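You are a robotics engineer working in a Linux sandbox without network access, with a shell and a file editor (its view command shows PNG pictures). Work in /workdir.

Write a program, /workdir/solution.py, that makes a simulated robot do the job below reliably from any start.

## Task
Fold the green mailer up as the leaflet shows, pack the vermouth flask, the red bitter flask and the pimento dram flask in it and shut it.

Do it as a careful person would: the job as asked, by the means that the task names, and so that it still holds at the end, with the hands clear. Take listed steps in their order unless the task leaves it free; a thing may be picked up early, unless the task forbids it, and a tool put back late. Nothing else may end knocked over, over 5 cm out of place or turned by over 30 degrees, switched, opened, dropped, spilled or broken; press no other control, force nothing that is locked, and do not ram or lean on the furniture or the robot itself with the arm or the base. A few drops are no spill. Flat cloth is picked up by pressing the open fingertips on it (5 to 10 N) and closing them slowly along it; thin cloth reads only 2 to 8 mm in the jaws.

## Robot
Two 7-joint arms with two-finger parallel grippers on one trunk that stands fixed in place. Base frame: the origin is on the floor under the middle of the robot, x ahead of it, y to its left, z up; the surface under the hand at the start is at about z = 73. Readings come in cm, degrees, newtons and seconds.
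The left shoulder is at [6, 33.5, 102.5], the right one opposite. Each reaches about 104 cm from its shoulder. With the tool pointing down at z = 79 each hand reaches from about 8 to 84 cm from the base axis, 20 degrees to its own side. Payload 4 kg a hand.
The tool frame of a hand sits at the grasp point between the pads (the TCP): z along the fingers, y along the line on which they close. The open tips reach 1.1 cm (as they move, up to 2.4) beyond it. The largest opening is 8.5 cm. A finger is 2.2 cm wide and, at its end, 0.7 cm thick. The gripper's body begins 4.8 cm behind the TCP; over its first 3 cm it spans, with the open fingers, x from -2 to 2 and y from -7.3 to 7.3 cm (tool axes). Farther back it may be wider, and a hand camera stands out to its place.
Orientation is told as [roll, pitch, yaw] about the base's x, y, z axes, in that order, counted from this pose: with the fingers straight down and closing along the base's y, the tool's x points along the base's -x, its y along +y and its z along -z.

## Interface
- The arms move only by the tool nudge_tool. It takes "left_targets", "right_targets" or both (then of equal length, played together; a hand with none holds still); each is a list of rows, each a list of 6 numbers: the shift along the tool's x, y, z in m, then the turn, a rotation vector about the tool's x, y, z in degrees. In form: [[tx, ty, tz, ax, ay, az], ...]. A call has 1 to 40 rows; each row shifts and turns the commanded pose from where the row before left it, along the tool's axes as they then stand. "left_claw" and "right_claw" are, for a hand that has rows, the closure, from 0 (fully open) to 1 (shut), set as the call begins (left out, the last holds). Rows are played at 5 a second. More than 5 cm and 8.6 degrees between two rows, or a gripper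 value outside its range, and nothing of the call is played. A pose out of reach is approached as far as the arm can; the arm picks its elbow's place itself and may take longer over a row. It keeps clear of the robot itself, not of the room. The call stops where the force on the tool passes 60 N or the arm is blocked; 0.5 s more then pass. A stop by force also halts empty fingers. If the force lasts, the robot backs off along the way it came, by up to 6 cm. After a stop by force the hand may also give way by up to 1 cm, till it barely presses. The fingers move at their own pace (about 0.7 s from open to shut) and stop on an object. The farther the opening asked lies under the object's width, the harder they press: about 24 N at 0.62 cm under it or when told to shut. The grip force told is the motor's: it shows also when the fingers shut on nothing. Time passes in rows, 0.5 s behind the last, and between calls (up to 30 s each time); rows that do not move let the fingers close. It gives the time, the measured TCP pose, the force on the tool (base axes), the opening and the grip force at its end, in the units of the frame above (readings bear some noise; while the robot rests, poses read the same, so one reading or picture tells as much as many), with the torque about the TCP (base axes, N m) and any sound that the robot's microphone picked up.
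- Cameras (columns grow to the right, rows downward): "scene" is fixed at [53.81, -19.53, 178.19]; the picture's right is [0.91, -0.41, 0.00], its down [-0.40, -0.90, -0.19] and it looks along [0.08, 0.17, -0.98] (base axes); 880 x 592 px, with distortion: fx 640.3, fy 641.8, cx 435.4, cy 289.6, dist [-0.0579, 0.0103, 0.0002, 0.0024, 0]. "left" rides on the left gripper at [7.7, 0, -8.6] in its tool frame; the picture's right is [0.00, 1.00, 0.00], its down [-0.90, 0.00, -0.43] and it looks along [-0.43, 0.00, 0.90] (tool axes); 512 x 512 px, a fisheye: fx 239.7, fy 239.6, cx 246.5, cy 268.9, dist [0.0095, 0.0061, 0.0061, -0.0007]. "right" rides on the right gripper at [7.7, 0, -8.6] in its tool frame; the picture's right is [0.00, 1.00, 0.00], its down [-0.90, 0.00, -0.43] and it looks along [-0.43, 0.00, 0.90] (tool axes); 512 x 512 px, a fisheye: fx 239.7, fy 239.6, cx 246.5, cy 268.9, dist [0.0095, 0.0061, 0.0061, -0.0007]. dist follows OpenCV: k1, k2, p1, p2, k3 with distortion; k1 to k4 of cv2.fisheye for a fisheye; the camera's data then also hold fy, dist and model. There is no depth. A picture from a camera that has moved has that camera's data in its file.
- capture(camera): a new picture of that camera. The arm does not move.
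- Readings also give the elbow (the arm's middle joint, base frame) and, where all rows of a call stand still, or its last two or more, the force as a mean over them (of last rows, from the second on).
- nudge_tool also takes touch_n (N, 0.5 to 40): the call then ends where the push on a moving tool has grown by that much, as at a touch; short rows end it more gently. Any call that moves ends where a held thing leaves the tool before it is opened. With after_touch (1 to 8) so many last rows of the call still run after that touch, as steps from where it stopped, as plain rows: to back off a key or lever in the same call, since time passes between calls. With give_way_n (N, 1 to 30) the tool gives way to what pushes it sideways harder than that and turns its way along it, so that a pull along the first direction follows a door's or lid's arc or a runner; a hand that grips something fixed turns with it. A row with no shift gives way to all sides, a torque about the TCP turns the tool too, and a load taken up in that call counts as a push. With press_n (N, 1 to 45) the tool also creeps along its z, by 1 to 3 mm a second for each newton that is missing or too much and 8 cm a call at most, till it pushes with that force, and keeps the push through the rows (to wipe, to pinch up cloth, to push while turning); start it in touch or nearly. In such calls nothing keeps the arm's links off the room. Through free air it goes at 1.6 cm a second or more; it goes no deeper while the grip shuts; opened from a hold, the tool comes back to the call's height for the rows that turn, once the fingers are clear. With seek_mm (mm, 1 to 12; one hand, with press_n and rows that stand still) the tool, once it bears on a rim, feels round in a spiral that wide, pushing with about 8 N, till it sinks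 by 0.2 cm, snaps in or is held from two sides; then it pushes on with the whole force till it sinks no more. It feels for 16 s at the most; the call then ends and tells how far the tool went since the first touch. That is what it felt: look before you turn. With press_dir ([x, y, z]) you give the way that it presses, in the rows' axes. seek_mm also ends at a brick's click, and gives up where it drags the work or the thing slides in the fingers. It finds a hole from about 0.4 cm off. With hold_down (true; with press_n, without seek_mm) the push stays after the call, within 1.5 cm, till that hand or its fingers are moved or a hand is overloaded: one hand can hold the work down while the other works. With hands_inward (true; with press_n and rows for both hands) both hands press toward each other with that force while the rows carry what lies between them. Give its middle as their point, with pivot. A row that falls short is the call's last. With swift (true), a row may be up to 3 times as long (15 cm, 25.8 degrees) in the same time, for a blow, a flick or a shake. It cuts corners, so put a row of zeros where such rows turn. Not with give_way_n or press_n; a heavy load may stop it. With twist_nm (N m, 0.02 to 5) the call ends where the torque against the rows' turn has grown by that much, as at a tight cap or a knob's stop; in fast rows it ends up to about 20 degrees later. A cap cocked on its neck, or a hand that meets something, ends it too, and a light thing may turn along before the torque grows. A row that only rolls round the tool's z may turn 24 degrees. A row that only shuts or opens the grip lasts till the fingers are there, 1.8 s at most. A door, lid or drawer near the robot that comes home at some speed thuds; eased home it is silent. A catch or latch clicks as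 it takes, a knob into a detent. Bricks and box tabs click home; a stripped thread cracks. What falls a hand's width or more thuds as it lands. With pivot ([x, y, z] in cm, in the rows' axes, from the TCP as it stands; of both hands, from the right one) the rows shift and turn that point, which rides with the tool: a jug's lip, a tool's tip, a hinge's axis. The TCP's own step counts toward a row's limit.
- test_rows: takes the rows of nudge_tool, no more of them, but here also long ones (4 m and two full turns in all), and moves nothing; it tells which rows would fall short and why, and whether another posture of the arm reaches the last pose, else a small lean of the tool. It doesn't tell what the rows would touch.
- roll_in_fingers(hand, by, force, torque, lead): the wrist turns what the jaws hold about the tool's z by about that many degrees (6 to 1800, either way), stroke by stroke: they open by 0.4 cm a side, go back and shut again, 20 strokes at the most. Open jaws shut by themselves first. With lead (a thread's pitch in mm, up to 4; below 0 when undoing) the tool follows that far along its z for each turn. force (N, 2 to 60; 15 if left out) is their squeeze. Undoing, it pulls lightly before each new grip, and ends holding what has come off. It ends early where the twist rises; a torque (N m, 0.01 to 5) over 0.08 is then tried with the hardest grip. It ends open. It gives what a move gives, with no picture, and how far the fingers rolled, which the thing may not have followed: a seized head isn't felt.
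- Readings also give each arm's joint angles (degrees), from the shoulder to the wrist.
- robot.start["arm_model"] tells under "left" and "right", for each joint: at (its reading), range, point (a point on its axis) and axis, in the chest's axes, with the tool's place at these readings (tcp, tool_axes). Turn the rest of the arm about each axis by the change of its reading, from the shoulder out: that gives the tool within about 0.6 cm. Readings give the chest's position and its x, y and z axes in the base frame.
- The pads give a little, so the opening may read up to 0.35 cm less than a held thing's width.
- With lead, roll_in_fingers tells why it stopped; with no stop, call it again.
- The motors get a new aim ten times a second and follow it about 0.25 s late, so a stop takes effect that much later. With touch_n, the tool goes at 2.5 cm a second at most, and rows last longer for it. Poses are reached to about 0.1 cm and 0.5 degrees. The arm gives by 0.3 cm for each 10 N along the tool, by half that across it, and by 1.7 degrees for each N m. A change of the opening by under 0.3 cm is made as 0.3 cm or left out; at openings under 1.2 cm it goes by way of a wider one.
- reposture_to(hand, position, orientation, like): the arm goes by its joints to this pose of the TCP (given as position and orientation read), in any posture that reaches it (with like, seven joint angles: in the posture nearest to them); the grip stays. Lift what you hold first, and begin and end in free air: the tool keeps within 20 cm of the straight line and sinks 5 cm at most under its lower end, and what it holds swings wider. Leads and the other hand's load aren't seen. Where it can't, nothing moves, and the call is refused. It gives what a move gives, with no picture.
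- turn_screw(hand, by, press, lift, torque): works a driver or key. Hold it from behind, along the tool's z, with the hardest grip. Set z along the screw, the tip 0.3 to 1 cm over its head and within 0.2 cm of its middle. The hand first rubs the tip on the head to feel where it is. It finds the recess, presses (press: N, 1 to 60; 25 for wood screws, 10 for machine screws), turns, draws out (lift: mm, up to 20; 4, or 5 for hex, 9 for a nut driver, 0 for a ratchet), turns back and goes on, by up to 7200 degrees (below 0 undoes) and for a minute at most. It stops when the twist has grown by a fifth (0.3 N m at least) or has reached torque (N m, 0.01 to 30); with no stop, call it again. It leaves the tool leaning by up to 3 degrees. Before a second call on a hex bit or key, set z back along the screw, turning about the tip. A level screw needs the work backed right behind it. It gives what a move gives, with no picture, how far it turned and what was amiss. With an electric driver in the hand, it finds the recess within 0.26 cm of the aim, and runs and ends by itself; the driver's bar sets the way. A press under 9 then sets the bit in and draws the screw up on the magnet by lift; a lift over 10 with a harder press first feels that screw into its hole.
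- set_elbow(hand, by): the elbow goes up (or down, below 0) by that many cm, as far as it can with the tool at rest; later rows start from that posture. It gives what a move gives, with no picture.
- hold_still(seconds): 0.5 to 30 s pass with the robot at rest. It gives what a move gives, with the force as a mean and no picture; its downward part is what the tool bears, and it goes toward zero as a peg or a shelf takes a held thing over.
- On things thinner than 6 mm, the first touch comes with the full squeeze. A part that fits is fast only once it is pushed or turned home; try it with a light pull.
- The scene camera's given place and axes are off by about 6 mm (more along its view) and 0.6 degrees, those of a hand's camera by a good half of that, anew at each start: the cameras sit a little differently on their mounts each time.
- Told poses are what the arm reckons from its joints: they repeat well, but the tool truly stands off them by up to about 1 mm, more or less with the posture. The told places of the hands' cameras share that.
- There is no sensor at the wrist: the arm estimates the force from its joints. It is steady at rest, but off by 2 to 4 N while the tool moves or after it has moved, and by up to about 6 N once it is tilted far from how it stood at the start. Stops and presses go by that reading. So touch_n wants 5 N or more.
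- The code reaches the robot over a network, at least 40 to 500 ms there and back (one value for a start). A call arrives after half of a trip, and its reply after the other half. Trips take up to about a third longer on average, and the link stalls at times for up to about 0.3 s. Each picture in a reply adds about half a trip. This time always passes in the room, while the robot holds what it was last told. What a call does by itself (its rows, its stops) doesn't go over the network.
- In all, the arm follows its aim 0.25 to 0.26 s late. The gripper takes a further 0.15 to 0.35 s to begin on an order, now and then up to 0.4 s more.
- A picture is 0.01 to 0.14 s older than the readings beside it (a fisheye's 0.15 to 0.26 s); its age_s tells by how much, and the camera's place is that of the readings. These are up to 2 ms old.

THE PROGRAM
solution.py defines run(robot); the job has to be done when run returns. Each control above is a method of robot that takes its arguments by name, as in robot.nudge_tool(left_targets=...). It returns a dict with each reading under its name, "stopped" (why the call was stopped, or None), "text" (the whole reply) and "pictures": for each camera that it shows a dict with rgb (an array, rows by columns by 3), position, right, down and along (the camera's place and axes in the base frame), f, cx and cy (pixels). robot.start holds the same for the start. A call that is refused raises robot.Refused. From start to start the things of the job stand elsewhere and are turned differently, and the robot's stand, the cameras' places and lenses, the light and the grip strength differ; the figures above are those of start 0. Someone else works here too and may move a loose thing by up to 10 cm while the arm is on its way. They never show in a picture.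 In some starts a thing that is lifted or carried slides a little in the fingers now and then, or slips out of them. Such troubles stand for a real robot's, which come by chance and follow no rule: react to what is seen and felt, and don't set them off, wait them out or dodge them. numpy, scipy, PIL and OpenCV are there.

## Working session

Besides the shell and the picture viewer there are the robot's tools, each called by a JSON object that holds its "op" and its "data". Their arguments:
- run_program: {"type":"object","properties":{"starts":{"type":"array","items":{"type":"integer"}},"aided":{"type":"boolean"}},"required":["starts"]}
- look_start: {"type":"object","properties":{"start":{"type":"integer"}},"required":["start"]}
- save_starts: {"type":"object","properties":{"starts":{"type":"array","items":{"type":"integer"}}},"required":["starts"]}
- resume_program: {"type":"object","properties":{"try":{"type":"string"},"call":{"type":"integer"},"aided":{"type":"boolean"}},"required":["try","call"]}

Start 0 reads:
time: 0.0
left_position: [49.91, 21.54, 105.53]
left_orientation: [-0.1, -0.2, -0.1]
left_ft_force: [0.0, 0.0, 0.0]
left_moment: [0.0, 0.0, 0.0]
left_gripper_width: 8.53
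left_grasp_force: 0.1
left_joint angles: [-2.8, 22.2, -26.0, 79.5, 9.7, 80.3, 156.9]
left_elbow: [21.6, 34.4, 141.58]
right_position: [51.49, -17.17, 100.74]
right_orientation: [0.0, 0.0, 0.2]
right_ft_force: [0.0, 0.0, 0.0]
right_moment: [0.0, 0.0, 0.0]
right_gripper_width: 8.53
right_grasp_force: 0.0
right_joint angles: [-5.0, 30.8, -40.2, 79.9, 19.9, 76.5, 144.5]
right_elbow: [27.0, -35.49, 138.81]
chest position: [-0.02, -0.01, 102.47]
chest axes: [[1.0, 0.0, 0.0], [0.0, 1.0, 0.0], [0.0, 0.0, 1.0]]
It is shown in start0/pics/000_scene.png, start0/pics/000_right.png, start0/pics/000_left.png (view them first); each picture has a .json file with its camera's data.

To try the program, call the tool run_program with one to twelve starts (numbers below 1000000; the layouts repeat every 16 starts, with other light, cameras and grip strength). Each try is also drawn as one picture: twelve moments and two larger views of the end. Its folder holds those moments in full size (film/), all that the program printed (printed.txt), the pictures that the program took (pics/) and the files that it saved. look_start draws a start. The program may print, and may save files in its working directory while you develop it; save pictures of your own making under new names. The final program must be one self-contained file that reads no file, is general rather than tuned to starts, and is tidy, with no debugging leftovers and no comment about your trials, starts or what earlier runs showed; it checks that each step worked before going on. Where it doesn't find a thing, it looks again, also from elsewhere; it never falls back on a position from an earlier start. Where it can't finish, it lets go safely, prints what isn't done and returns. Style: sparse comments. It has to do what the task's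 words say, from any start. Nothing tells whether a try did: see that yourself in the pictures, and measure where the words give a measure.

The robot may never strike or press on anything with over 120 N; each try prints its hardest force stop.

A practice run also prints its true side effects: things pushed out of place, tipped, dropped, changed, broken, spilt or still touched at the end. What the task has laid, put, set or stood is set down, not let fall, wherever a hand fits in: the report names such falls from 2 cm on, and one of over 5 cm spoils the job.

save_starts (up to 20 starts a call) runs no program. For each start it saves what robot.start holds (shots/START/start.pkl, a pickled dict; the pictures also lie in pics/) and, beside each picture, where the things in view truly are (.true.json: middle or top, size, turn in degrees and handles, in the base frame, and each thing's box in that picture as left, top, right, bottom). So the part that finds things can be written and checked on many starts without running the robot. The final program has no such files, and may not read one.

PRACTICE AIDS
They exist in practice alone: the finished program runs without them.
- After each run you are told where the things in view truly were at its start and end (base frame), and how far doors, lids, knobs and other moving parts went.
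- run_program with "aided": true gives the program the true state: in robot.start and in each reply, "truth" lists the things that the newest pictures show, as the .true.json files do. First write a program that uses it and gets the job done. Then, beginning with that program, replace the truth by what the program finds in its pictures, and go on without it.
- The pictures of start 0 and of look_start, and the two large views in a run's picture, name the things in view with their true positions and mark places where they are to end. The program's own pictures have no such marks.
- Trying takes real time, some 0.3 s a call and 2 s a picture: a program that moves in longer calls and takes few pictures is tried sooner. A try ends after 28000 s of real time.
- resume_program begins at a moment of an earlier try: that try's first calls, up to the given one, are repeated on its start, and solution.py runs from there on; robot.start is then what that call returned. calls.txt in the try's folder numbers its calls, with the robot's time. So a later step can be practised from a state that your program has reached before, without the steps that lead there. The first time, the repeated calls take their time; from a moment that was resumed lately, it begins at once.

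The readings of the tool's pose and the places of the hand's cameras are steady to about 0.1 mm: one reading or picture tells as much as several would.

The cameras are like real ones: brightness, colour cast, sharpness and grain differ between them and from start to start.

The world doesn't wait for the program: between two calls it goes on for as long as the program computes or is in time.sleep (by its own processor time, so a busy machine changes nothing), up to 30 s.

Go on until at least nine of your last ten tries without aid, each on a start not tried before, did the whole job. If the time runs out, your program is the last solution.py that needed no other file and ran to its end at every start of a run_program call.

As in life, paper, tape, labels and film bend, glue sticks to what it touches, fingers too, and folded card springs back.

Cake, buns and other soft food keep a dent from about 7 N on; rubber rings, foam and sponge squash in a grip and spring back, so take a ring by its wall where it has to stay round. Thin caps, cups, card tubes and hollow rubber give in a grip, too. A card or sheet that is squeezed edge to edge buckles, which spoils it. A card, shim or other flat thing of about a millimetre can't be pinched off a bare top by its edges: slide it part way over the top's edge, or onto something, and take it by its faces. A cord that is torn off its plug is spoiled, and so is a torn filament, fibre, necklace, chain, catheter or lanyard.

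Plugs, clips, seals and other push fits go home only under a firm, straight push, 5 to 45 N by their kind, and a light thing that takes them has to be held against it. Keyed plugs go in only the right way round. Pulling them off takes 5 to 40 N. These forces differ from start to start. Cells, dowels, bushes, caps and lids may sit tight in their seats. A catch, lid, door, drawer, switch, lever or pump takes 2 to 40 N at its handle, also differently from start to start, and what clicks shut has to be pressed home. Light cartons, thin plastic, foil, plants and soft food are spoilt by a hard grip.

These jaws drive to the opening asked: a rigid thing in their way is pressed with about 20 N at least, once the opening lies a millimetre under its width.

```bash
cd /workdir; ls -laR . | head -50; nproc; free -g; python3 -V; pip list 2>/dev/null | head -50
```

```text
.:
total 16
drwxr-xr-x  4 agent agent 4096 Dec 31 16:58 .
drwxr-xr-x 22 root  root  4096 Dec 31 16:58 ..
drwxr-xr-x  2 agent agent 4096 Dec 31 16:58 pics
drwxr-xr-x  3 agent agent 4096 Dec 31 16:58 start0

./pics:
total 8
drwxr-xr-x 2 agent agent 4096 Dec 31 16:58 .
drwxr-xr-x 4 agent agent 4096 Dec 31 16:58 ..

./start0:
total 12
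drwxr-xr-x 3 agent agent 4096 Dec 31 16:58 .
drwxr-xr-x 4 agent agent 4096 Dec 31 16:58 ..
drwxr-xr-x 2 agent agent 4096 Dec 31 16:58 pics

./start0/pics:
total 1340
drwxr-xr-x 2 agent agent   4096 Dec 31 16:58 .
drwxr-xr-x 3 agent agent   4096 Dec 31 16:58 ..
-rw-r--r-- 1 agent agent    271 Jan  1  1970 000_left.json
-rw-r--r-- 1 agent agent 393322 Jan  1  1970 000_left.png
-rw-r--r-- 1 agent agent    270 Jan  1  1970 000_right.json
-rw-r--r-- 1 agent agent 308455 Jan  1  1970 000_right.png
-rw-r--r-- 1 agent agent    274 Jan  1  1970 000_scene.json
-rw-r--r-- 1 agent agent 640114 Jan  1  1970 000_scene.png
2
               total        used        free      shared  buff/cache   available
Mem:               3           0           3           0           0           3
Swap:              0           0           0
Python 3.13.15
```

View /workdir/start0/pics/000_scene.png

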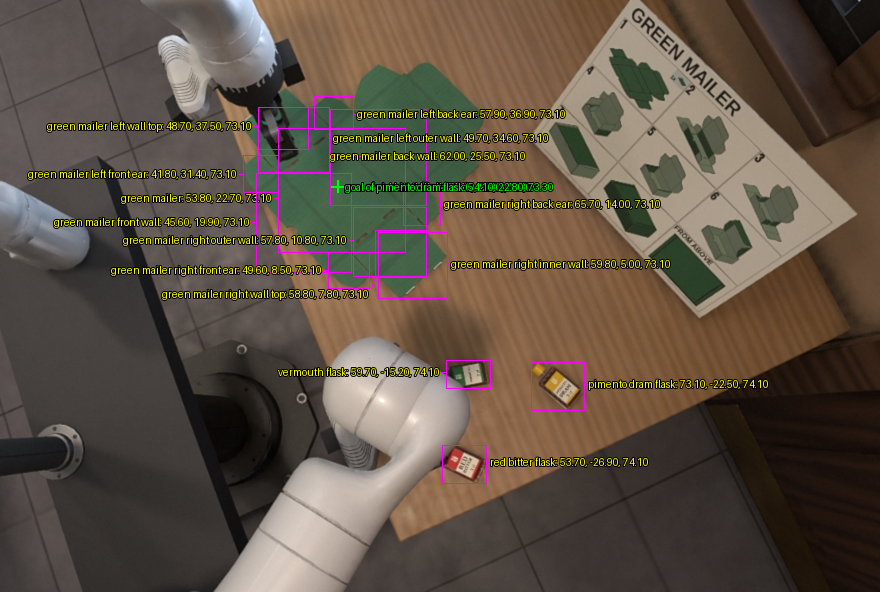

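View /workdir/start0/pics/000_right.png

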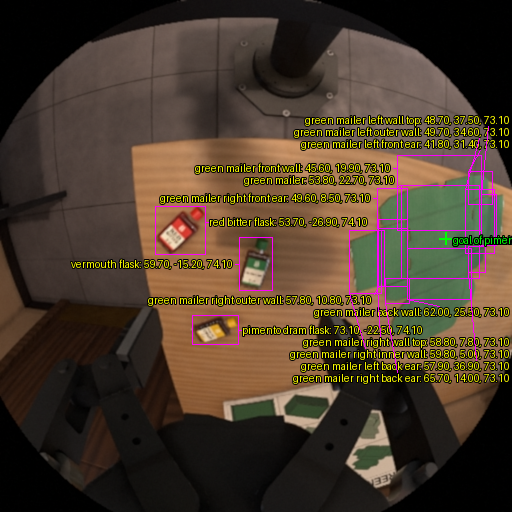

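View /workdir/start0/pics/000_left.png

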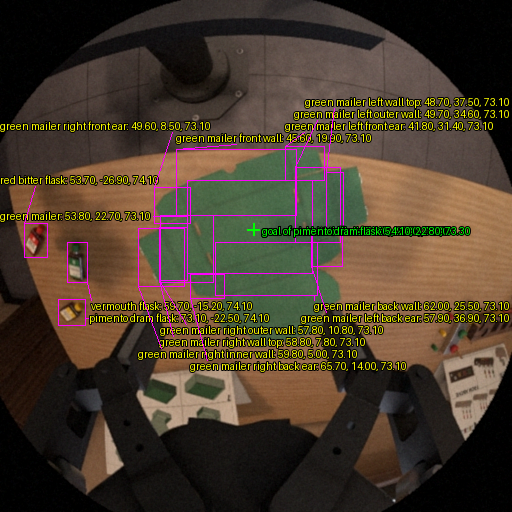

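{"op": "save_starts", "data": {"starts": [0,1,2,3,4,5,6,7,8,9,10,11,12,13,14,15]}}

```text
shots/0: start.pkl, pics/000_scene.true.json, pics/000_right.true.json, pics/000_left.true.json
shots/1: start.pkl, pics/000_scene.true.json, pics/000_right.true.json, pics/000_left.true.json
shots/2: start.pkl, pics/000_scene.true.json, pics/000_right.true.json, pics/000_left.true.json
shots/3: start.pkl, pics/000_scene.true.json, pics/000_right.true.json, pics/000_left.true.json
shots/4: start.pkl, pics/000_scene.true.json, pics/000_right.true.json, pics/000_left.true.json
shots/5: start.pkl, pics/000_scene.true.json, pics/000_right.true.json, pics/000_left.true.json
shots/6: start.pkl, pics/000_scene.true.json, pics/000_right.true.json, pics/000_left.true.json
shots/7: start.pkl, pics/000_scene.true.json, pics/000_right.true.json, pics/000_left.true.json
shots/8: start.pkl, pics/000_scene.true.json, pics/000_right.true.json, pics/000_left.true.json
shots/9: start.pkl, pics/000_scene.true.json, pics/000_right.true.json, pics/000_left.true.json
shots/10: start.pkl, pics/000_scene.true.json, pics/000_right.true.json, pics/000_left.true.json
shots/11: start.pkl, pics/000_scene.true.json, pics/000_right.true.json, pics/000_left.true.json
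shots/12: start.pkl, pics/000_scene.true.json, pics/000_right.true.json, pics/000_left.true.json
shots/13: start.pkl, pics/000_scene.true.json, pics/000_right.true.json, pics/000_left.true.json
shots/14: start.pkl, pics/000_scene.true.json, pics/000_right.true.json, pics/000_left.true.json
shots/15: start.pkl, pics/000_scene.true.json, pics/000_right.true.json, pics/000_left.true.json
```

```bash
cd /workdir; cat start0/pics/*.json; python3 -c "
import numpy, scipy, cv2, PIL
print(numpy.__version__, scipy.__version__, cv2.__version__, PIL.__version__)
import importlib
for m in ['matplotlib','mujoco','torch','sklearn','skimage','numba']:
    try:
        importlib.import_module(m); print(m,'ok')
    except Exception as e: print(m,'no')
"; which gcc g++ cc
```

```text
{"position": [42.18, 21.64, 114.17], "right": [0.0027, 1.0, -0.0015], "down": [0.9012, -0.0018, 0.4336], "along": [0.4336, -0.0025, -0.9012], "f": 239.7, "cx": 246.5, "cy": 268.9, "fy": 239.6, "dist": [0.0095, 0.0061, 0.0061, -0.0007], "model": "fisheye", "age_s": 0.207}{"position": [43.76, -17.14, 109.38], "right": [-0.0028, 1.0, -0.0013], "down": [0.9025, 0.003, 0.4306], "along": [0.4306, 0.0001, -0.9025], "f": 239.7, "cx": 246.5, "cy": 268.9, "fy": 239.6, "dist": [0.0095, 0.0061, 0.0061, -0.0007], "model": "fisheye", "age_s": 0.239}{"position": [53.81, -19.53, 178.19], "right": [0.9125, -0.409, 0.0], "down": [-0.4014, -0.8956, -0.1916], "along": [0.0784, 0.1749, -0.9815], "f": 640.3, "cx": 435.4, "cy": 289.6, "fy": 641.8, "dist": [-0.0579, 0.0103, 0.0002, 0.0024, 0], "model": "radial", "age_s": 0.099}2.3.5 1.16.1 4.12.0 12.3.0
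matplotlib no
mujoco ok
torch no
sklearn no
skimage no
numba nowhich: no gcc in (/usr/local/sbin:/usr/local/bin:/usr/sbin:/usr/bin:/sbin:/bin)
which: no g++ in (/usr/local/sbin:/usr/local/bin:/usr/sbin:/usr/bin:/sbin:/bin)
which: no cc in (/usr/local/sbin:/usr/local/bin:/usr/sbin:/usr/bin:/sbin:/bin)
```

```bash
cd /workdir; ls -la shots/0 shots/0/pics; python3 -c "
import json,pickle
d=json.load(open('shots/0/pics/000_scene.true.json'))
print(json.dumps(d)[:8000])
s=pickle.load(open('shots/0/start.pkl','rb'))
for k,v in s.items():
    if k!='pictures': print(k,':',v)
print({k:list(v.keys()) for k,v in s['pictures'].items()})
"
```

```text
shots/0:
total 3080
drwxr-xr-x  3 agent agent    4096 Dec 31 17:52 .
drwxr-xr-x 18 agent agent    4096 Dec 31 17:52 ..
drwxr-xr-x  2 agent agent    4096 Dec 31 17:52 pics
-rw-r--r--  1 agent agent 3140684 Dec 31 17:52 start.pkl

shots/0/pics:
total 1320
drwxr-xr-x 2 agent agent   4096 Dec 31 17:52 .
drwxr-xr-x 3 agent agent   4096 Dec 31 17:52 ..
-rw-r--r-- 1 agent agent    271 Jan  1  1970 000_left.json
-rw-r--r-- 1 agent agent 392576 Jan  1  1970 000_left.png
-rw-r--r-- 1 agent agent   3284 Jan  1  1970 000_left.true.json
-rw-r--r-- 1 agent agent    270 Jan  1  1970 000_right.json
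-rw-r--r-- 1 agent agent 289104 Jan  1  1970 000_right.png
-rw-r--r-- 1 agent agent   3290 Jan  1  1970 000_right.true.json
-rw-r--r-- 1 agent agent    274 Jan  1  1970 000_scene.json
-rw-r--r-- 1 agent agent 632698 Jan  1  1970 000_scene.png
-rw-r--r-- 1 agent agent   3289 Jan  1  1970 000_scene.true.json
{"time_s": 0.0, "things": [{"name": "green mailer", "centre": [53.8, 22.7, 73.1], "size": [19.6, 11.8, 0.3], "yaw": -71.0, "tilt": 0, "foot_top_z": [73.0, 73.3], "box": [278, 128, 405, 252]}, {"name": "vermouth flask", "centre": [59.7, -15.2, 74.1], "size": [4.0, 8.6, 2.2], "yaw": 76.0, "tilt": 0, "foot_top_z": [73.0, 75.2], "box": [446, 360, 490, 388]}, {"name": "green mailer inside", "top": [54.1, 22.8, 73.3], "size": [15.2, 9.1], "yaw": -71.0}, {"name": "red bitter flask", "centre": [53.7, -26.9, 74.1], "size": [4.0, 8.6, 2.2], "yaw": 41.0, "tilt": 0, "foot_top_z": [73.0, 75.2], "box": [442, 445, 486, 483]}, {"name": "pimento dram flask", "centre": [73.1, -22.5, 74.1], "size": [4.0, 8.6, 2.2], "yaw": 26.0, "tilt": 0, "foot_top_z": [73.0, 75.2], "box": [531, 362, 584, 410]}, {"name": "green mailer front wall", "centre": [45.6, 19.9, 73.1], "moves": "turns", "axis": [-0.32, 0.95, 0.0], "pivot": [48.2, 20.8, 73.1], "now": 0.0, "shut_open": [90.0, 0.0], "box": [256, 173, 351, 272]}, {"name": "green mailer left front ear", "centre": [41.8, 31.4, 73.1], "handles": [[41.5, 33.5, 73.1]], "moves": "turns", "axis": [0.95, 0.32, 0.0], "pivot": [42.4, 28.8, 73.1], "now": -0.0, "shut_open": [90.0, 0.0], "box": [243, 155, 278, 192]}, {"name": "green mailer back wall", "centre": [62.0, 25.5, 73.1], "moves": "turns", "axis": [0.32, -0.95, 0.0], "pivot": [59.3, 24.6, 73.1], "now": -0.0, "shut_open": [90.0, 0.0], "box": [330, 109, 426, 205]}, {"name": "green mailer left outer wall",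 "centre": [49.7, 34.6, 73.1], "moves": "turns", "axis": [0.95, 0.32, 0.0], "pivot": [50.6, 32.0, 73.1], "now": -0.0, "shut_open": [90.0, 0.0], "box": [258, 107, 329, 172]}, {"name": "green mailer right front ear", "centre": [49.6, 8.5, 73.1], "handles": [[50.7, 6.6, 73.1]], "moves": "turns", "axis": [-0.95, -0.32, 0.0], "pivot": [48.6, 10.9, 73.1], "now": -0.0, "shut_open": [90.0, 0.0], "box": [328, 252, 369, 288]}, {"name": "green mailer right outer wall", "centre": [57.8, 10.8, 73.1], "moves": "turns", "axis": [-0.95, -0.32, 0.0], "pivot": [56.9, 13.4, 73.1], "now": -0.0, "shut_open": [90.0, 0.0], "box": [353, 207, 426, 276]}, {"name": "green mailer left wall top", "centre": [48.7, 37.5, 73.1], "moves": "turns", "axis": [0.95, 0.32, 0.0], "pivot": [48.8, 37.2, 73.1], "now": 0.0, "shut_open": [90.0, 0.0], "box": [258, 107, 308, 149]}, {"name": "green mailer right wall top", "centre": [58.8, 7.8, 73.1], "moves": "turns", "axis": [-0.95, -0.32, 0.0], "pivot": [58.7, 8.2, 73.1], "now": 0.0, "shut_open": [90.0, 0.0], "box": [375, 230, 426, 277]}, {"name": "green mailer right inner wall", "centre": [59.8, 5.0, 73.1], "handles": [[60.4, 3.2, 73.1]], "moves": "turns", "axis": [-0.95, -0.32, 0.0], "pivot": [58.9, 7.5, 73.1], "now": 0.0, "shut_open": [90.0, 0.0], "box": [378, 232, 447, 298]}, {"name": "green mailer left back ear", "centre": [57.9, 36.9, 73.1], "handles": [[56.9, 38.7, 73.1]], "moves": "turns", "axis": [0.95, 0.32, 0.0], "pivot": [58.9, 34.5, 73.1], "now": 0.0, "shut_open": [90.0, 0.0], "box": [314, 96, 353, 129]}, {"name": "green mailer right back ear", "centre": [65.7, 14.0, 73.1], "handles": [[66.0, 11.9, 73.1]], "moves": "turns", "axis": [-0.95, -0.32, 0.0], "pivot": [65.1, 16.5, 73.1], "now": 0.0, "shut_open": [90.0, 0.0], "box": [403, 185, 440, 225]}]}
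stopped : None
text : time: 0.0
left_position: [49.91, 21.54, 105.53]
left_orientation: [-0.1, -0.2, -0.1]
left_ft_force: [0.0, 0.0, 0.0]
left_moment: [0.0, 0.0, 0.0]
left_gripper_width: 8.53
left_grasp_force: 0.1
left_joint angles: [-2.8, 22.2, -26.0, 79.5, 9.7, 80.3, 156.9]
left_elbow: [21.6, 34.4, 141.58]
right_position: [51.49, -17.17, 100.74]
right_orientation: [0.0, 0.0, 0.2]
right_ft_force: [0.0, 0.0, 0.0]
right_moment: [0.0, 0.0, 0.0]
right_gripper_width: 8.53
right_grasp_force: 0.0
right_joint angles: [-5.0, 30.8, -40.2, 79.9, 19.9, 76.5, 144.5]
right_elbow: [27.0, -35.49, 138.81]
chest position: [-0.02, -0.01, 102.47]
chest axes: [[1.0, 0.0, 0.0], [0.0, 1.0, 0.0], [0.0, 0.0, 1.0]]
time : 0.0
left_position : [49.91, 21.54, 105.53]
left_orientation : [-0.1, -0.2, -0.1]
left_ft_force : [0.0, 0.0, 0.0]
left_moment : [0.0, 0.0, 0.0]
left_gripper_width : 8.53
left_grasp_force : 0.1
left_joint angles : [-2.8, 22.2, -26.0, 79.5, 9.7, 80.3, 156.9]
left_elbow : [21.6, 34.4, 141.58]
right_position : [51.49, -17.17, 100.74]
right_orientation : [0.0, 0.0, 0.2]
right_ft_force : [0.0, 0.0, 0.0]
right_moment : [0.0, 0.0, 0.0]
right_gripper_width : 8.53
right_grasp_force : 0.0
right_joint angles : [-5.0, 30.8, -40.2, 79.9, 19.9, 76.5, 144.5]
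right_elbow : [27.0, -35.49, 138.81]
chest position : [-0.02, -0.01, 102.47]
chest axes : [[1.0, 0.0, 0.0], [0.0, 1.0, 0.0], [0.0, 0.0, 1.0]]
arm_model : {'left': {'at': [-2.81, 22.16, -26.04, 79.54, 9.67, 80.34, 156.91], 'range': [[-175.0, 175.0], [-126.0, 126.0], [-175.0, 175.0], [2.0, 145.0], [-175.0, 175.0], [-117.0, 117.0], [-175.0, 175.0]], 'point': [[6.0, 33.0, -12.84], [5.97, 33.54, 0.0], [13.87, 34.56, 19.48], [21.56, 34.37, 39.07], [40.23, 25.7, 35.74], [49.83, 21.58, 33.99], [49.87, 21.55, 17.24]], 'axis': [[0.0, 0.0, -1.0], [-0.0491, 0.9988, 0.0], [0.3767, 0.0185, 0.9262], [0.362, 0.9174, -0.1656], [0.9069, -0.3877, -0.1651], [0.3931, 0.9195, 0.0001], [0.0026, -0.001, -1.0]], 'slides': [False, False, False, False, False, False, False], 'tcp': [49.91, 21.53, 3.04], 'tool_axes': [[-1.0, 0.001, -0.0026], [0.001, 1.0, -0.001], [0.0026, -0.001, -1.0]]}, 'right': {'at': [-5.03, 30.79, -40.17, 79.88, 19.87, 76.52, 144.47], 'range': [[-175.0, 175.0], [-126.0, 126.0], [-175.0, 175.0], [2.0, 145.0], [-175.0, 175.0], [-117.0, 117.0], [-175.0, 175.0]], 'point': [[6.0, -33.0, -12.84], [5.95, -33.54, 0.0], [16.62, -35.12, 18.07], [27.04, -35.54, 36.36], [43.18, -23.19, 31.69], [51.53, -17.16, 29.21], [51.5, -17.15, 12.46]], 'axis': [[0.0, 0.0, 1.0], [0.0877, 0.9961, 0.0], [-0.5099, 0.0449, -0.8591], [-0.485, 0.8098, 0.3302], [-0.789, -0.568, 0.2341], [-0.5843, 0.8115, -0.0002], [0.0008, 0.0008, 1.0]], 'slides': [False, False, False, False, False, False, False], 'tcp': [51.49, -17.17, -1.74], 'tool_axes': [[-1.0, -0.0039, 0.0008], [-0.0039, 1.0, -0.0008], [-0.0008, -0.0008, -1.0]]}}
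{'scene': ['position', 'right', 'down', 'along', 'f', 'cx', 'cy', 'fy', 'dist', 'model', 'age_s', 'rgb'], 'right': ['position', 'right', 'down', 'along', 'f', 'cx', 'cy', 'fy', 'dist', 'model', 'age_s', 'rgb'], 'left': ['position', 'right', 'down', 'along', 'f', 'cx', 'cy', 'fy', 'dist', 'model', 'age_s', 'rgb']}
```

```bash
cd /workdir; python3 -c "
import cv2,numpy as np
for g in range(2):
    ims=[cv2.resize(cv2.imread(f'shots/{i}/pics/000_scene.png'),None,fx=0.6,fy=0.6,interpolation=cv2.INTER_AREA) for i in range(g*8,g*8+8)]
    ims.append(np.zeros_like(ims[0]))
    cv2.imwrite(f'pics/all{g}.jpg',np.vstack([np.hstack(ims[r*3:r*3+3]) for r in range(3)]))
im=cv2.imread('shots/0/pics/000_scene.png')
src=np.float32([[632,2],[857,213],[699,317],[549,135]])
dst=np.float32([[0,0],[1200,0],[1200,900],[0,900]])
cv2.imwrite('pics/leaf.png',cv2.warpPerspective(im,cv2.getPerspectiveTransform(src,dst),(1200,900),flags=cv2.INTER_CUBIC))
import json
for i in range(16):
    d={}
    for c in ['scene','left','right']:
        for t in json.load(open(f'shots/{i}/pics/000_{c}.true.json'))['things']: d[t['name']]=t
    print(i)
    for n,t in d.items():
        if 'moves' not in t: print('   ',n,t.get('centre',t.get('top')),t['size'],t['yaw'])
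"
```

```text
0
    green mailer [53.8, 22.7, 73.1] [19.6, 11.8, 0.3] -71.0
    vermouth flask [59.7, -15.2, 74.1] [4.0, 8.6, 2.2] 76.0
    green mailer inside [54.1, 22.8, 73.3] [15.2, 9.1] -71.0
    red bitter flask [53.7, -26.9, 74.1] [4.0, 8.6, 2.2] 41.0
    pimento dram flask [73.1, -22.5, 74.1] [4.0, 8.6, 2.2] 26.0
1
    green mailer [42.6, 16.0, 73.1] [19.6, 11.8, 0.3] -94.0
    vermouth flask [31.9, -9.3, 74.1] [4.0, 8.6, 2.2] 152.0
    green mailer inside [43.0, 16.0, 73.3] [15.2, 9.1] -94.0
    red bitter flask [57.6, -3.6, 74.1] [4.0, 8.6, 2.2] 110.0
    pimento dram flask [56.7, -16.8, 74.1] [4.0, 8.6, 2.2] 165.0
2
    green mailer [49.9, 19.1, 73.2] [19.6, 11.8, 0.3] -146.0
    vermouth flask [59.0, -29.4, 74.1] [4.0, 8.6, 2.2] 119.0
    green mailer inside [50.2, 18.8, 73.3] [15.2, 9.1] -146.0
    red bitter flask [60.4, -16.7, 74.1] [4.0, 8.6, 2.2] -168.0
    pimento dram flask [42.4, -24.5, 74.1] [4.0, 8.6, 2.2] -82.0
3
    green mailer [36.9, 20.9, 73.1] [19.6, 11.8, 0.3] -112.0
    vermouth flask [43.8, -6.4, 74.1] [4.0, 8.6, 2.2] 133.0
    green mailer inside [37.3, 20.7, 73.3] [15.2, 9.1] -112.0
    red bitter flask [46.8, -18.0, 74.1] [4.0, 8.6, 2.2] 126.0
    pimento dram flask [59.6, -9.4, 74.1] [4.0, 8.6, 2.2] -52.0
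4
    green mailer [45.1, 28.2, 73.2] [19.6, 11.8, 0.3] 21.0
    vermouth flask [47.0, -16.5, 74.1] [4.0, 8.6, 2.2] 95.0
    green mailer inside [45.0, 28.6, 73.3] [15.2, 9.1] 21.0
    red bitter flask [35.9, -0.2, 74.1] [4.0, 8.6, 2.2] -81.0
    pimento dram flask [52.6, -2.8, 74.1] [4.0, 8.6, 2.2] -92.0
    leaflet [78.6, 26.6, 86.3] [42.0, 19.3, 26.5] -93.0
5
    green mailer [31.8, 4.0, 73.2] [19.6, 11.8, 0.3] -91.0
    vermouth flask [27.8, -17.6, 74.4] [4.0, 8.6, 2.2] 39.0
    green mailer inside [32.2, 3.9, 73.3] [15.2, 9.1] -91.0
    red bitter flask [41.3, -31.2, 74.1] [4.0, 8.6, 2.2] 80.0
    pimento dram flask [47.4, -20.8, 74.1] [4.0, 8.6, 2.2] 16.0
6
    green mailer [40.3, 20.4, 73.1] [19.6, 11.8, 0.3] -64.0
    vermouth flask [38.3, -4.7, 74.1] [4.0, 8.6, 2.2] 139.0
    green mailer inside [40.7, 20.6, 73.3] [15.2, 9.1] -64.0
    red bitter flask [33.9, -22.0, 74.1] [4.0, 8.6, 2.2] -115.0
    pimento dram flask [49.0, -14.7, 74.1] [4.0, 8.6, 2.2] 130.0
7
    green mailer [41.5, 22.2, 73.1] [19.6, 11.8, 0.3] -82.0
    vermouth flask [27.0, -9.0, 74.1] [4.0, 8.6, 2.2] -82.0
    green mailer inside [41.8, 22.2, 73.3] [15.2, 9.1] -82.0
    red bitter flask [36.1, -23.9, 74.1] [4.0, 8.6, 2.2] -45.0
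    pimento dram flask [49.4, -8.9, 74.1] [4.0, 8.6, 2.2] -17.0
8
    green mailer [46.5, 9.1, 73.2] [19.6, 11.8, 0.3] -126.0
    vermouth flask [37.1, -14.1, 74.2] [4.0, 8.6, 2.2] -4.0
    green mailer inside [46.8, 8.9, 73.3] [15.2, 9.1] -126.0
    red bitter flask [60.5, -10.8, 74.4] [4.0, 8.6, 2.2] -115.0
    pimento dram flask [61.8, -21.7, 74.1] [4.0, 8.6, 2.2] 56.0
9
    green mailer [34.4, 23.2, 73.2] [19.6, 11.8, 0.3] -111.0
    vermouth flask [39.1, -4.1, 74.1] [4.0, 8.6, 2.2] 148.0
    green mailer inside [34.7, 23.0, 73.3] [15.2, 9.1] -111.0
    red bitter flask [37.5, -16.7, 74.1] [4.0, 8.6, 2.2] -71.0
    pimento dram flask [25.8, -5.5, 74.1] [4.0, 8.6, 2.2] -36.0
10
    green mailer [42.4, 12.7, 73.2] [19.6, 11.8, 0.3] -72.0
    vermouth flask [40.4, -4.3, 74.4] [4.0, 8.6, 2.2] -95.0
    green mailer inside [42.7, 12.8, 73.3] [15.2, 9.1] -72.0
    red bitter flask [34.0, -14.1, 74.1] [4.0, 8.6, 2.2] -118.0
    pimento dram flask [56.2, -8.3, 74.1] [4.0, 8.6, 2.2] -45.0
11
    green mailer [47.1, 15.0, 73.2] [19.6, 11.8, 0.3] -89.0
    vermouth flask [33.7, -3.2, 74.1] [4.0, 8.6, 2.2] -114.0
    green mailer inside [47.5, 15.0, 73.3] [15.2, 9.1] -89.0
    red bitter flask [33.7, -14.1, 74.1] [4.0, 8.6, 2.2] 62.0
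    pimento dram flask [51.3, -11.5, 74.1] [4.0, 8.6, 2.2] -7.0
12
    green mailer [43.6, 14.4, 73.2] [19.6, 11.8, 0.3] -122.0
    vermouth flask [40.2, -19.8, 74.1] [4.0, 8.6, 2.2] 145.0
    green mailer inside [44.0, 14.2, 73.3] [15.2, 9.1] -122.0
    red bitter flask [53.8, -7.1, 74.4] [4.0, 8.6, 2.2] -6.0
    pimento dram flask [53.4, -20.1, 74.1] [4.0, 8.6, 2.2] 127.0
13
    green mailer [48.9, 10.4, 73.1] [19.6, 11.8, 0.3] -69.0
    vermouth flask [34.1, -29.0, 74.1] [4.0, 8.6, 2.2] 177.0
    green mailer inside [49.3, 10.6, 73.3] [15.2, 9.1] -69.0
    red bitter flask [31.5, -18.2, 74.1] [4.0, 8.6, 2.2] 67.0
    pimento dram flask [46.2, -14.8, 74.1] [4.0, 8.6, 2.2] 45.0
14
    green mailer [40.5, 25.8, 73.2] [19.6, 11.8, 0.3] -119.0
    vermouth flask [61.5, -10.5, 74.1] [4.0, 8.6, 2.2] -28.0
    green mailer inside [40.9, 25.6, 73.3] [15.2, 9.1] -119.0
    red bitter flask [38.3, 1.2, 74.1] [4.0, 8.6, 2.2] 67.0
    pimento dram flask [35.8, -20.5, 74.1] [4.0, 8.6, 2.2] -5.0
15
    green mailer [35.5, 15.2, 73.1] [19.6, 11.8, 0.3] -101.0
    vermouth flask [49.9, -30.6, 74.1] [4.0, 8.6, 2.2] 149.0
    green mailer inside [35.9, 15.1, 73.3] [15.2, 9.1] -101.0
    red bitter flask [35.5, -25.7, 74.1] [4.0, 8.6, 2.2] 79.0
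    pimento dram flask [39.6, -14.8, 74.1] [4.0, 8.6, 2.2] -65.0
```

View /workdir/pics/all0.jpg

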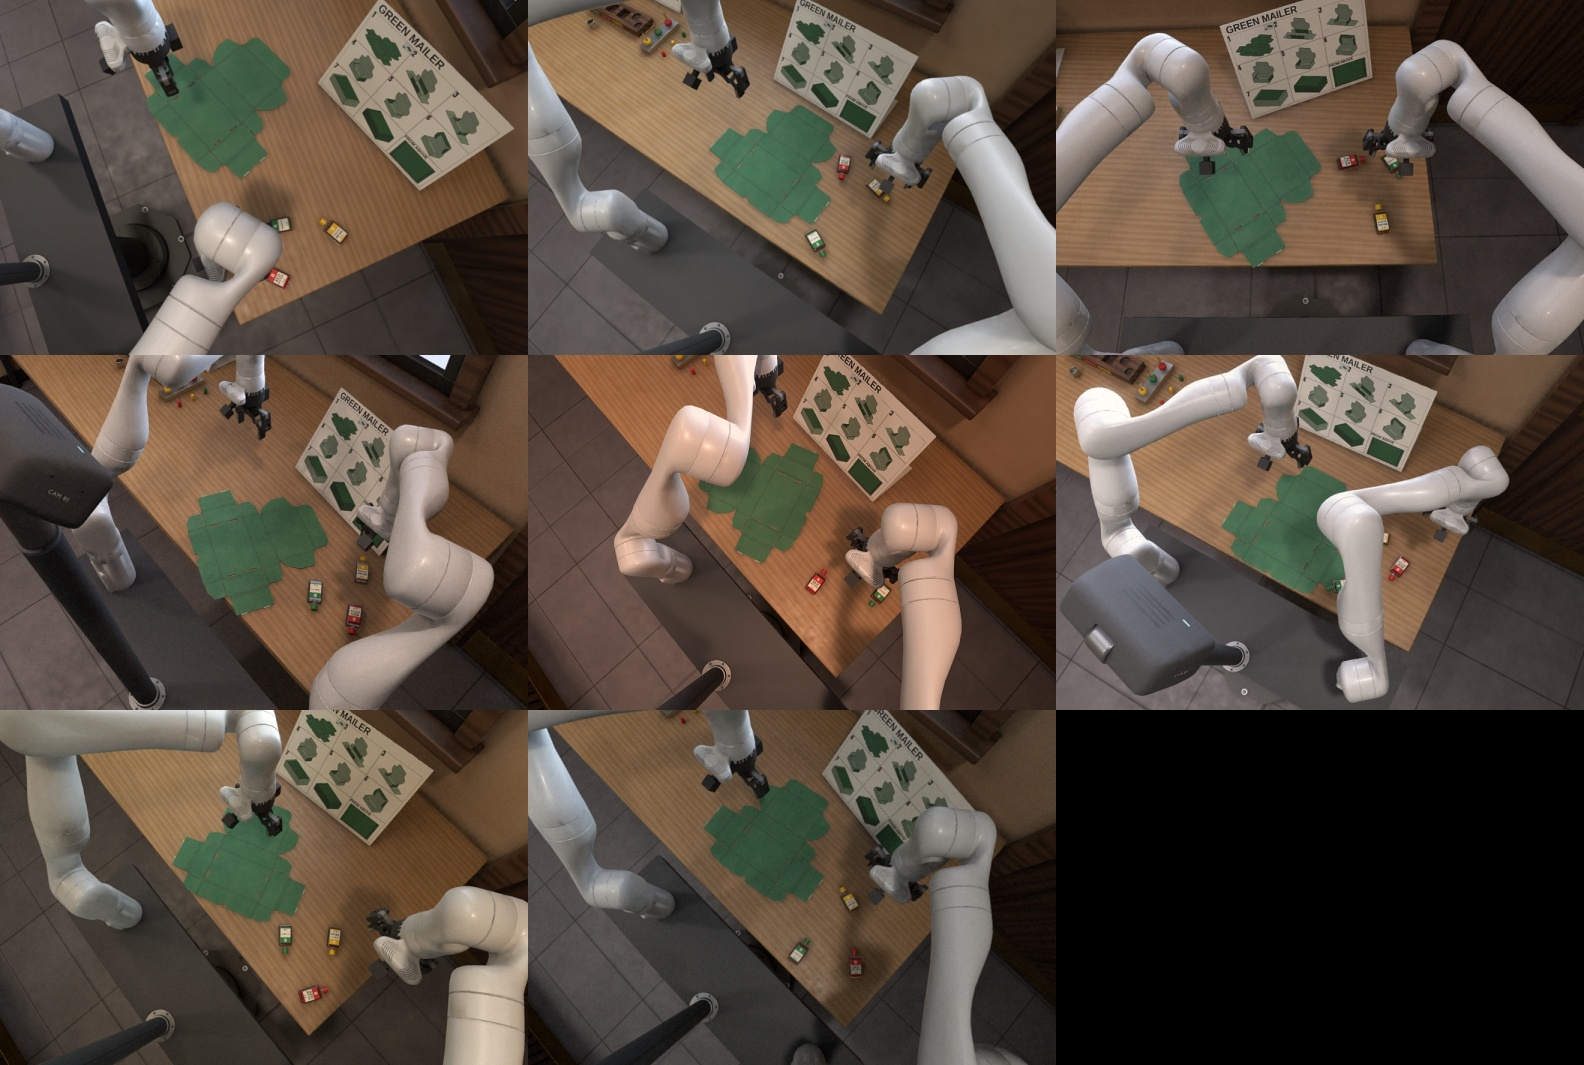

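View /workdir/pics/all1.jpg

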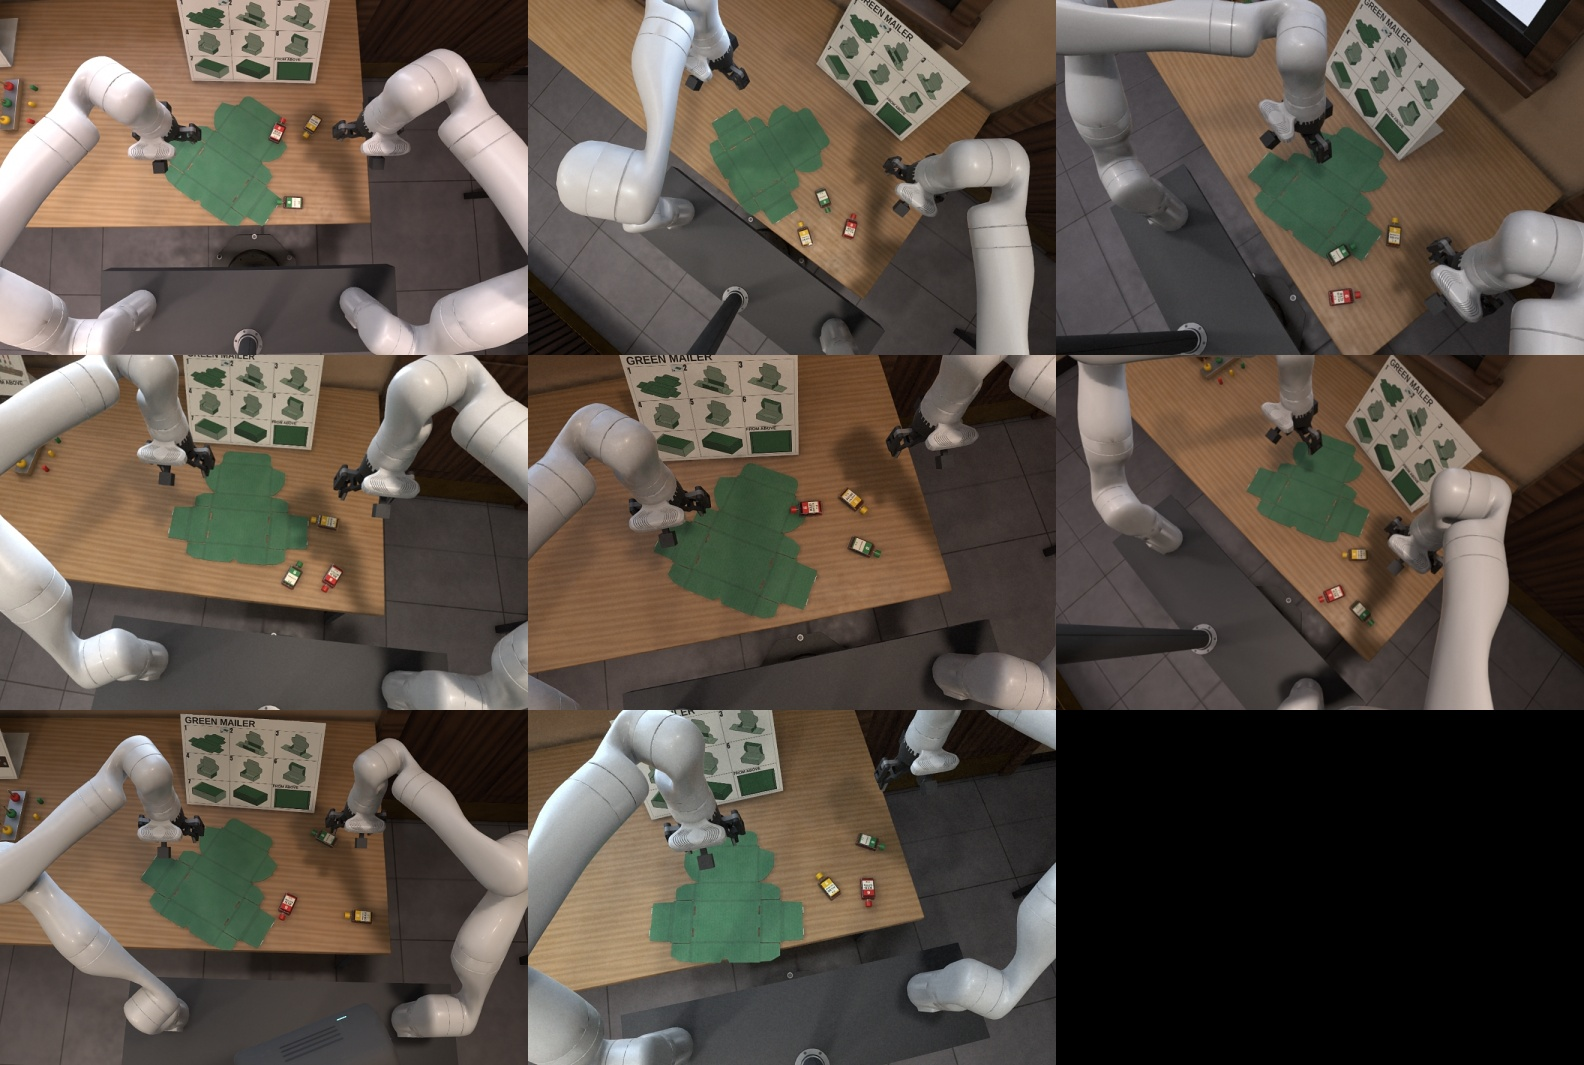

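View /workdir/pics/leaf.png

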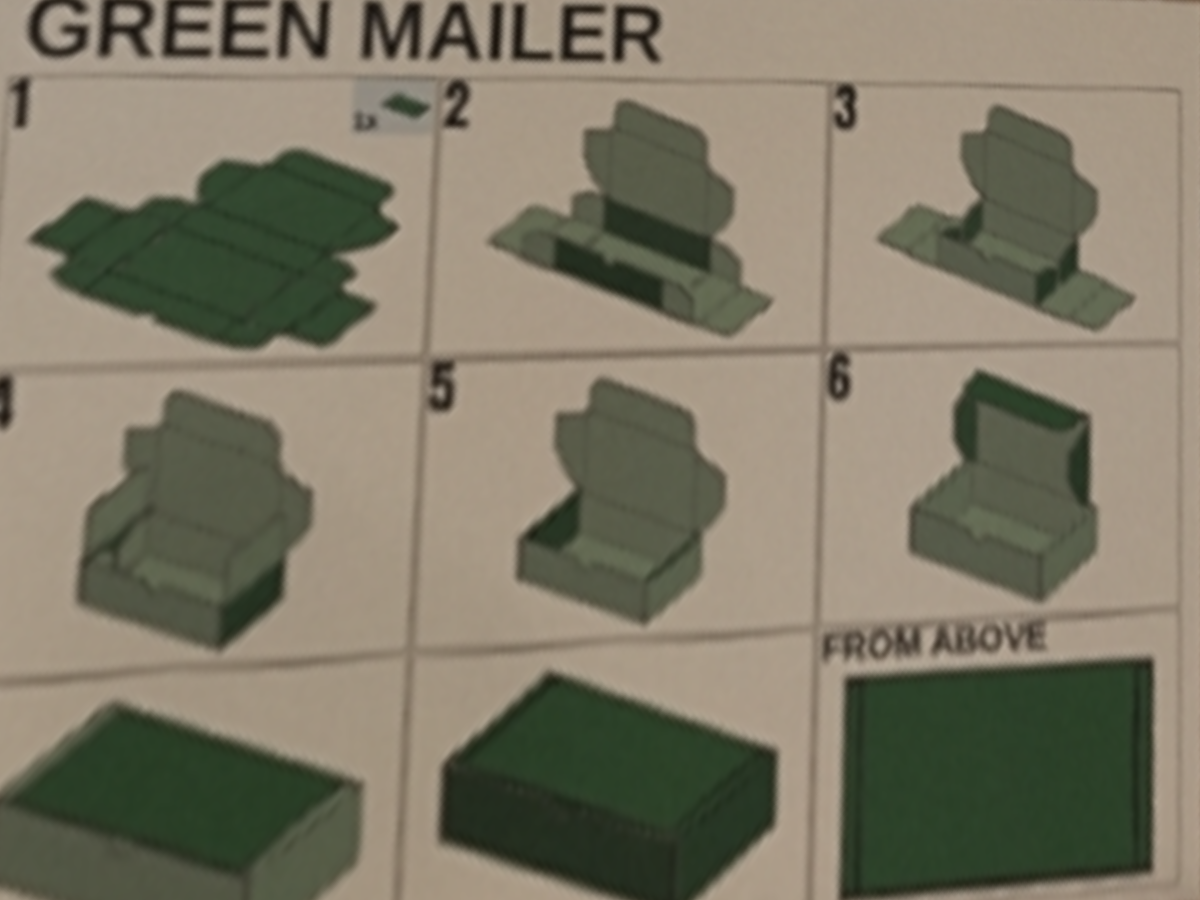

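```bash
cd /workdir; mkdir -p dev; cat > dev/base.py <<'EOF'
import math
import time

import cv2
import numpy as np
from scipy.spatial.transform import Rotation as Rot

DOWN = np.diag([-1.0, 1.0, -1.0])


def unit(v):
    v = np.asarray(v, float)
    return v / np.linalg.norm(v)


def read_pose(reply, hand):
    r = Rot.from_euler("xyz", reply[hand + "_orientation"], degrees=True).as_matrix()
    return np.array(reply[hand + "_position"], float), r @ DOWN
EOF
cat > solution.py <<'EOF'
import json, pickle
import numpy as np
from scipy.spatial.transform import Rotation as Rot
DOWN = np.diag([-1.0, 1.0, -1.0])
def read_pose(reply, hand):
    r = Rot.from_euler("xyz", reply[hand + "_orientation"], degrees=True).as_matrix()
    return np.array(reply[hand + "_position"], float), r @ DOWN
def rows(p0,R0,p1,R1):
    rv=Rot.from_matrix(R0.T@R1).as_rotvec()
    n=int(max(1,np.ceil(np.linalg.norm(p1-p0)/4.5),np.ceil(np.degrees(np.linalg.norm(rv))/8)))
    out=[];R=R0
    for i in range(n):
        out.append([*(R.T@(p1-p0)/n/100),*np.degrees(rv/n)])
        R=R@Rot.from_rotvec(rv/n).as_matrix()
    return [[float(x) for x in r] for r in out]
def run(robot):
    s=robot.start
    T={t['name']:t for t in s['truth']} if isinstance(s['truth'],list) else s['truth']
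    print(json.dumps(s['truth']))
    m=T['green mailer']; c=np.array(m['centre']); a=np.radians(m['yaw'])
    X=np.array([np.cos(a),np.sin(a),0]);Y=np.array([-np.sin(a),np.cos(a),0]);Z=np.array([0,0,1.])
    cur={h:read_pose(s,h) for h in ('left','right')}
    def go(h,p,R,**k):
        r=robot.nudge_tool(**{h+'_targets':rows(*cur[h],p,R)},**k)
        cur[h]=(p,R)
        print(h,p,r['text'], list(r['pictures']))
        return r
    go('right',np.array([45,-45,105.]),DOWN)
    go('left',np.array([45,55,105.]),DOWN)
    r=robot.capture(camera='scene'); print(r['text']); print(json.dumps(r['truth']))
    R=Rot.from_euler('z',m['yaw']+90,degrees=True).as_matrix()@Rot.from_euler('y',25.5,degrees=True).as_matrix()@DOWN
    for (x,y,z) in [(0,8,30),(-12,0,17),(12,0,17),(0,-6,17),(-8,18,17),(8,18,17)]:
        cam=c+x*X+y*Y+z*Z
        go('left',cam-R@np.array([7.7,0,-8.6]),R)
        r=robot.capture(camera='left')
    print(json.dumps(r['truth']))
    R=Rot.from_euler('y',-35,degrees=True).as_matrix()@DOWN
    go('left',np.array([52,8,98.]),R)
    r=robot.capture(camera='left')
    print(robot.test_rows(left_targets=[[0,0,0.6,0,0,0]]))
EOF
```

```text
(no output)
```

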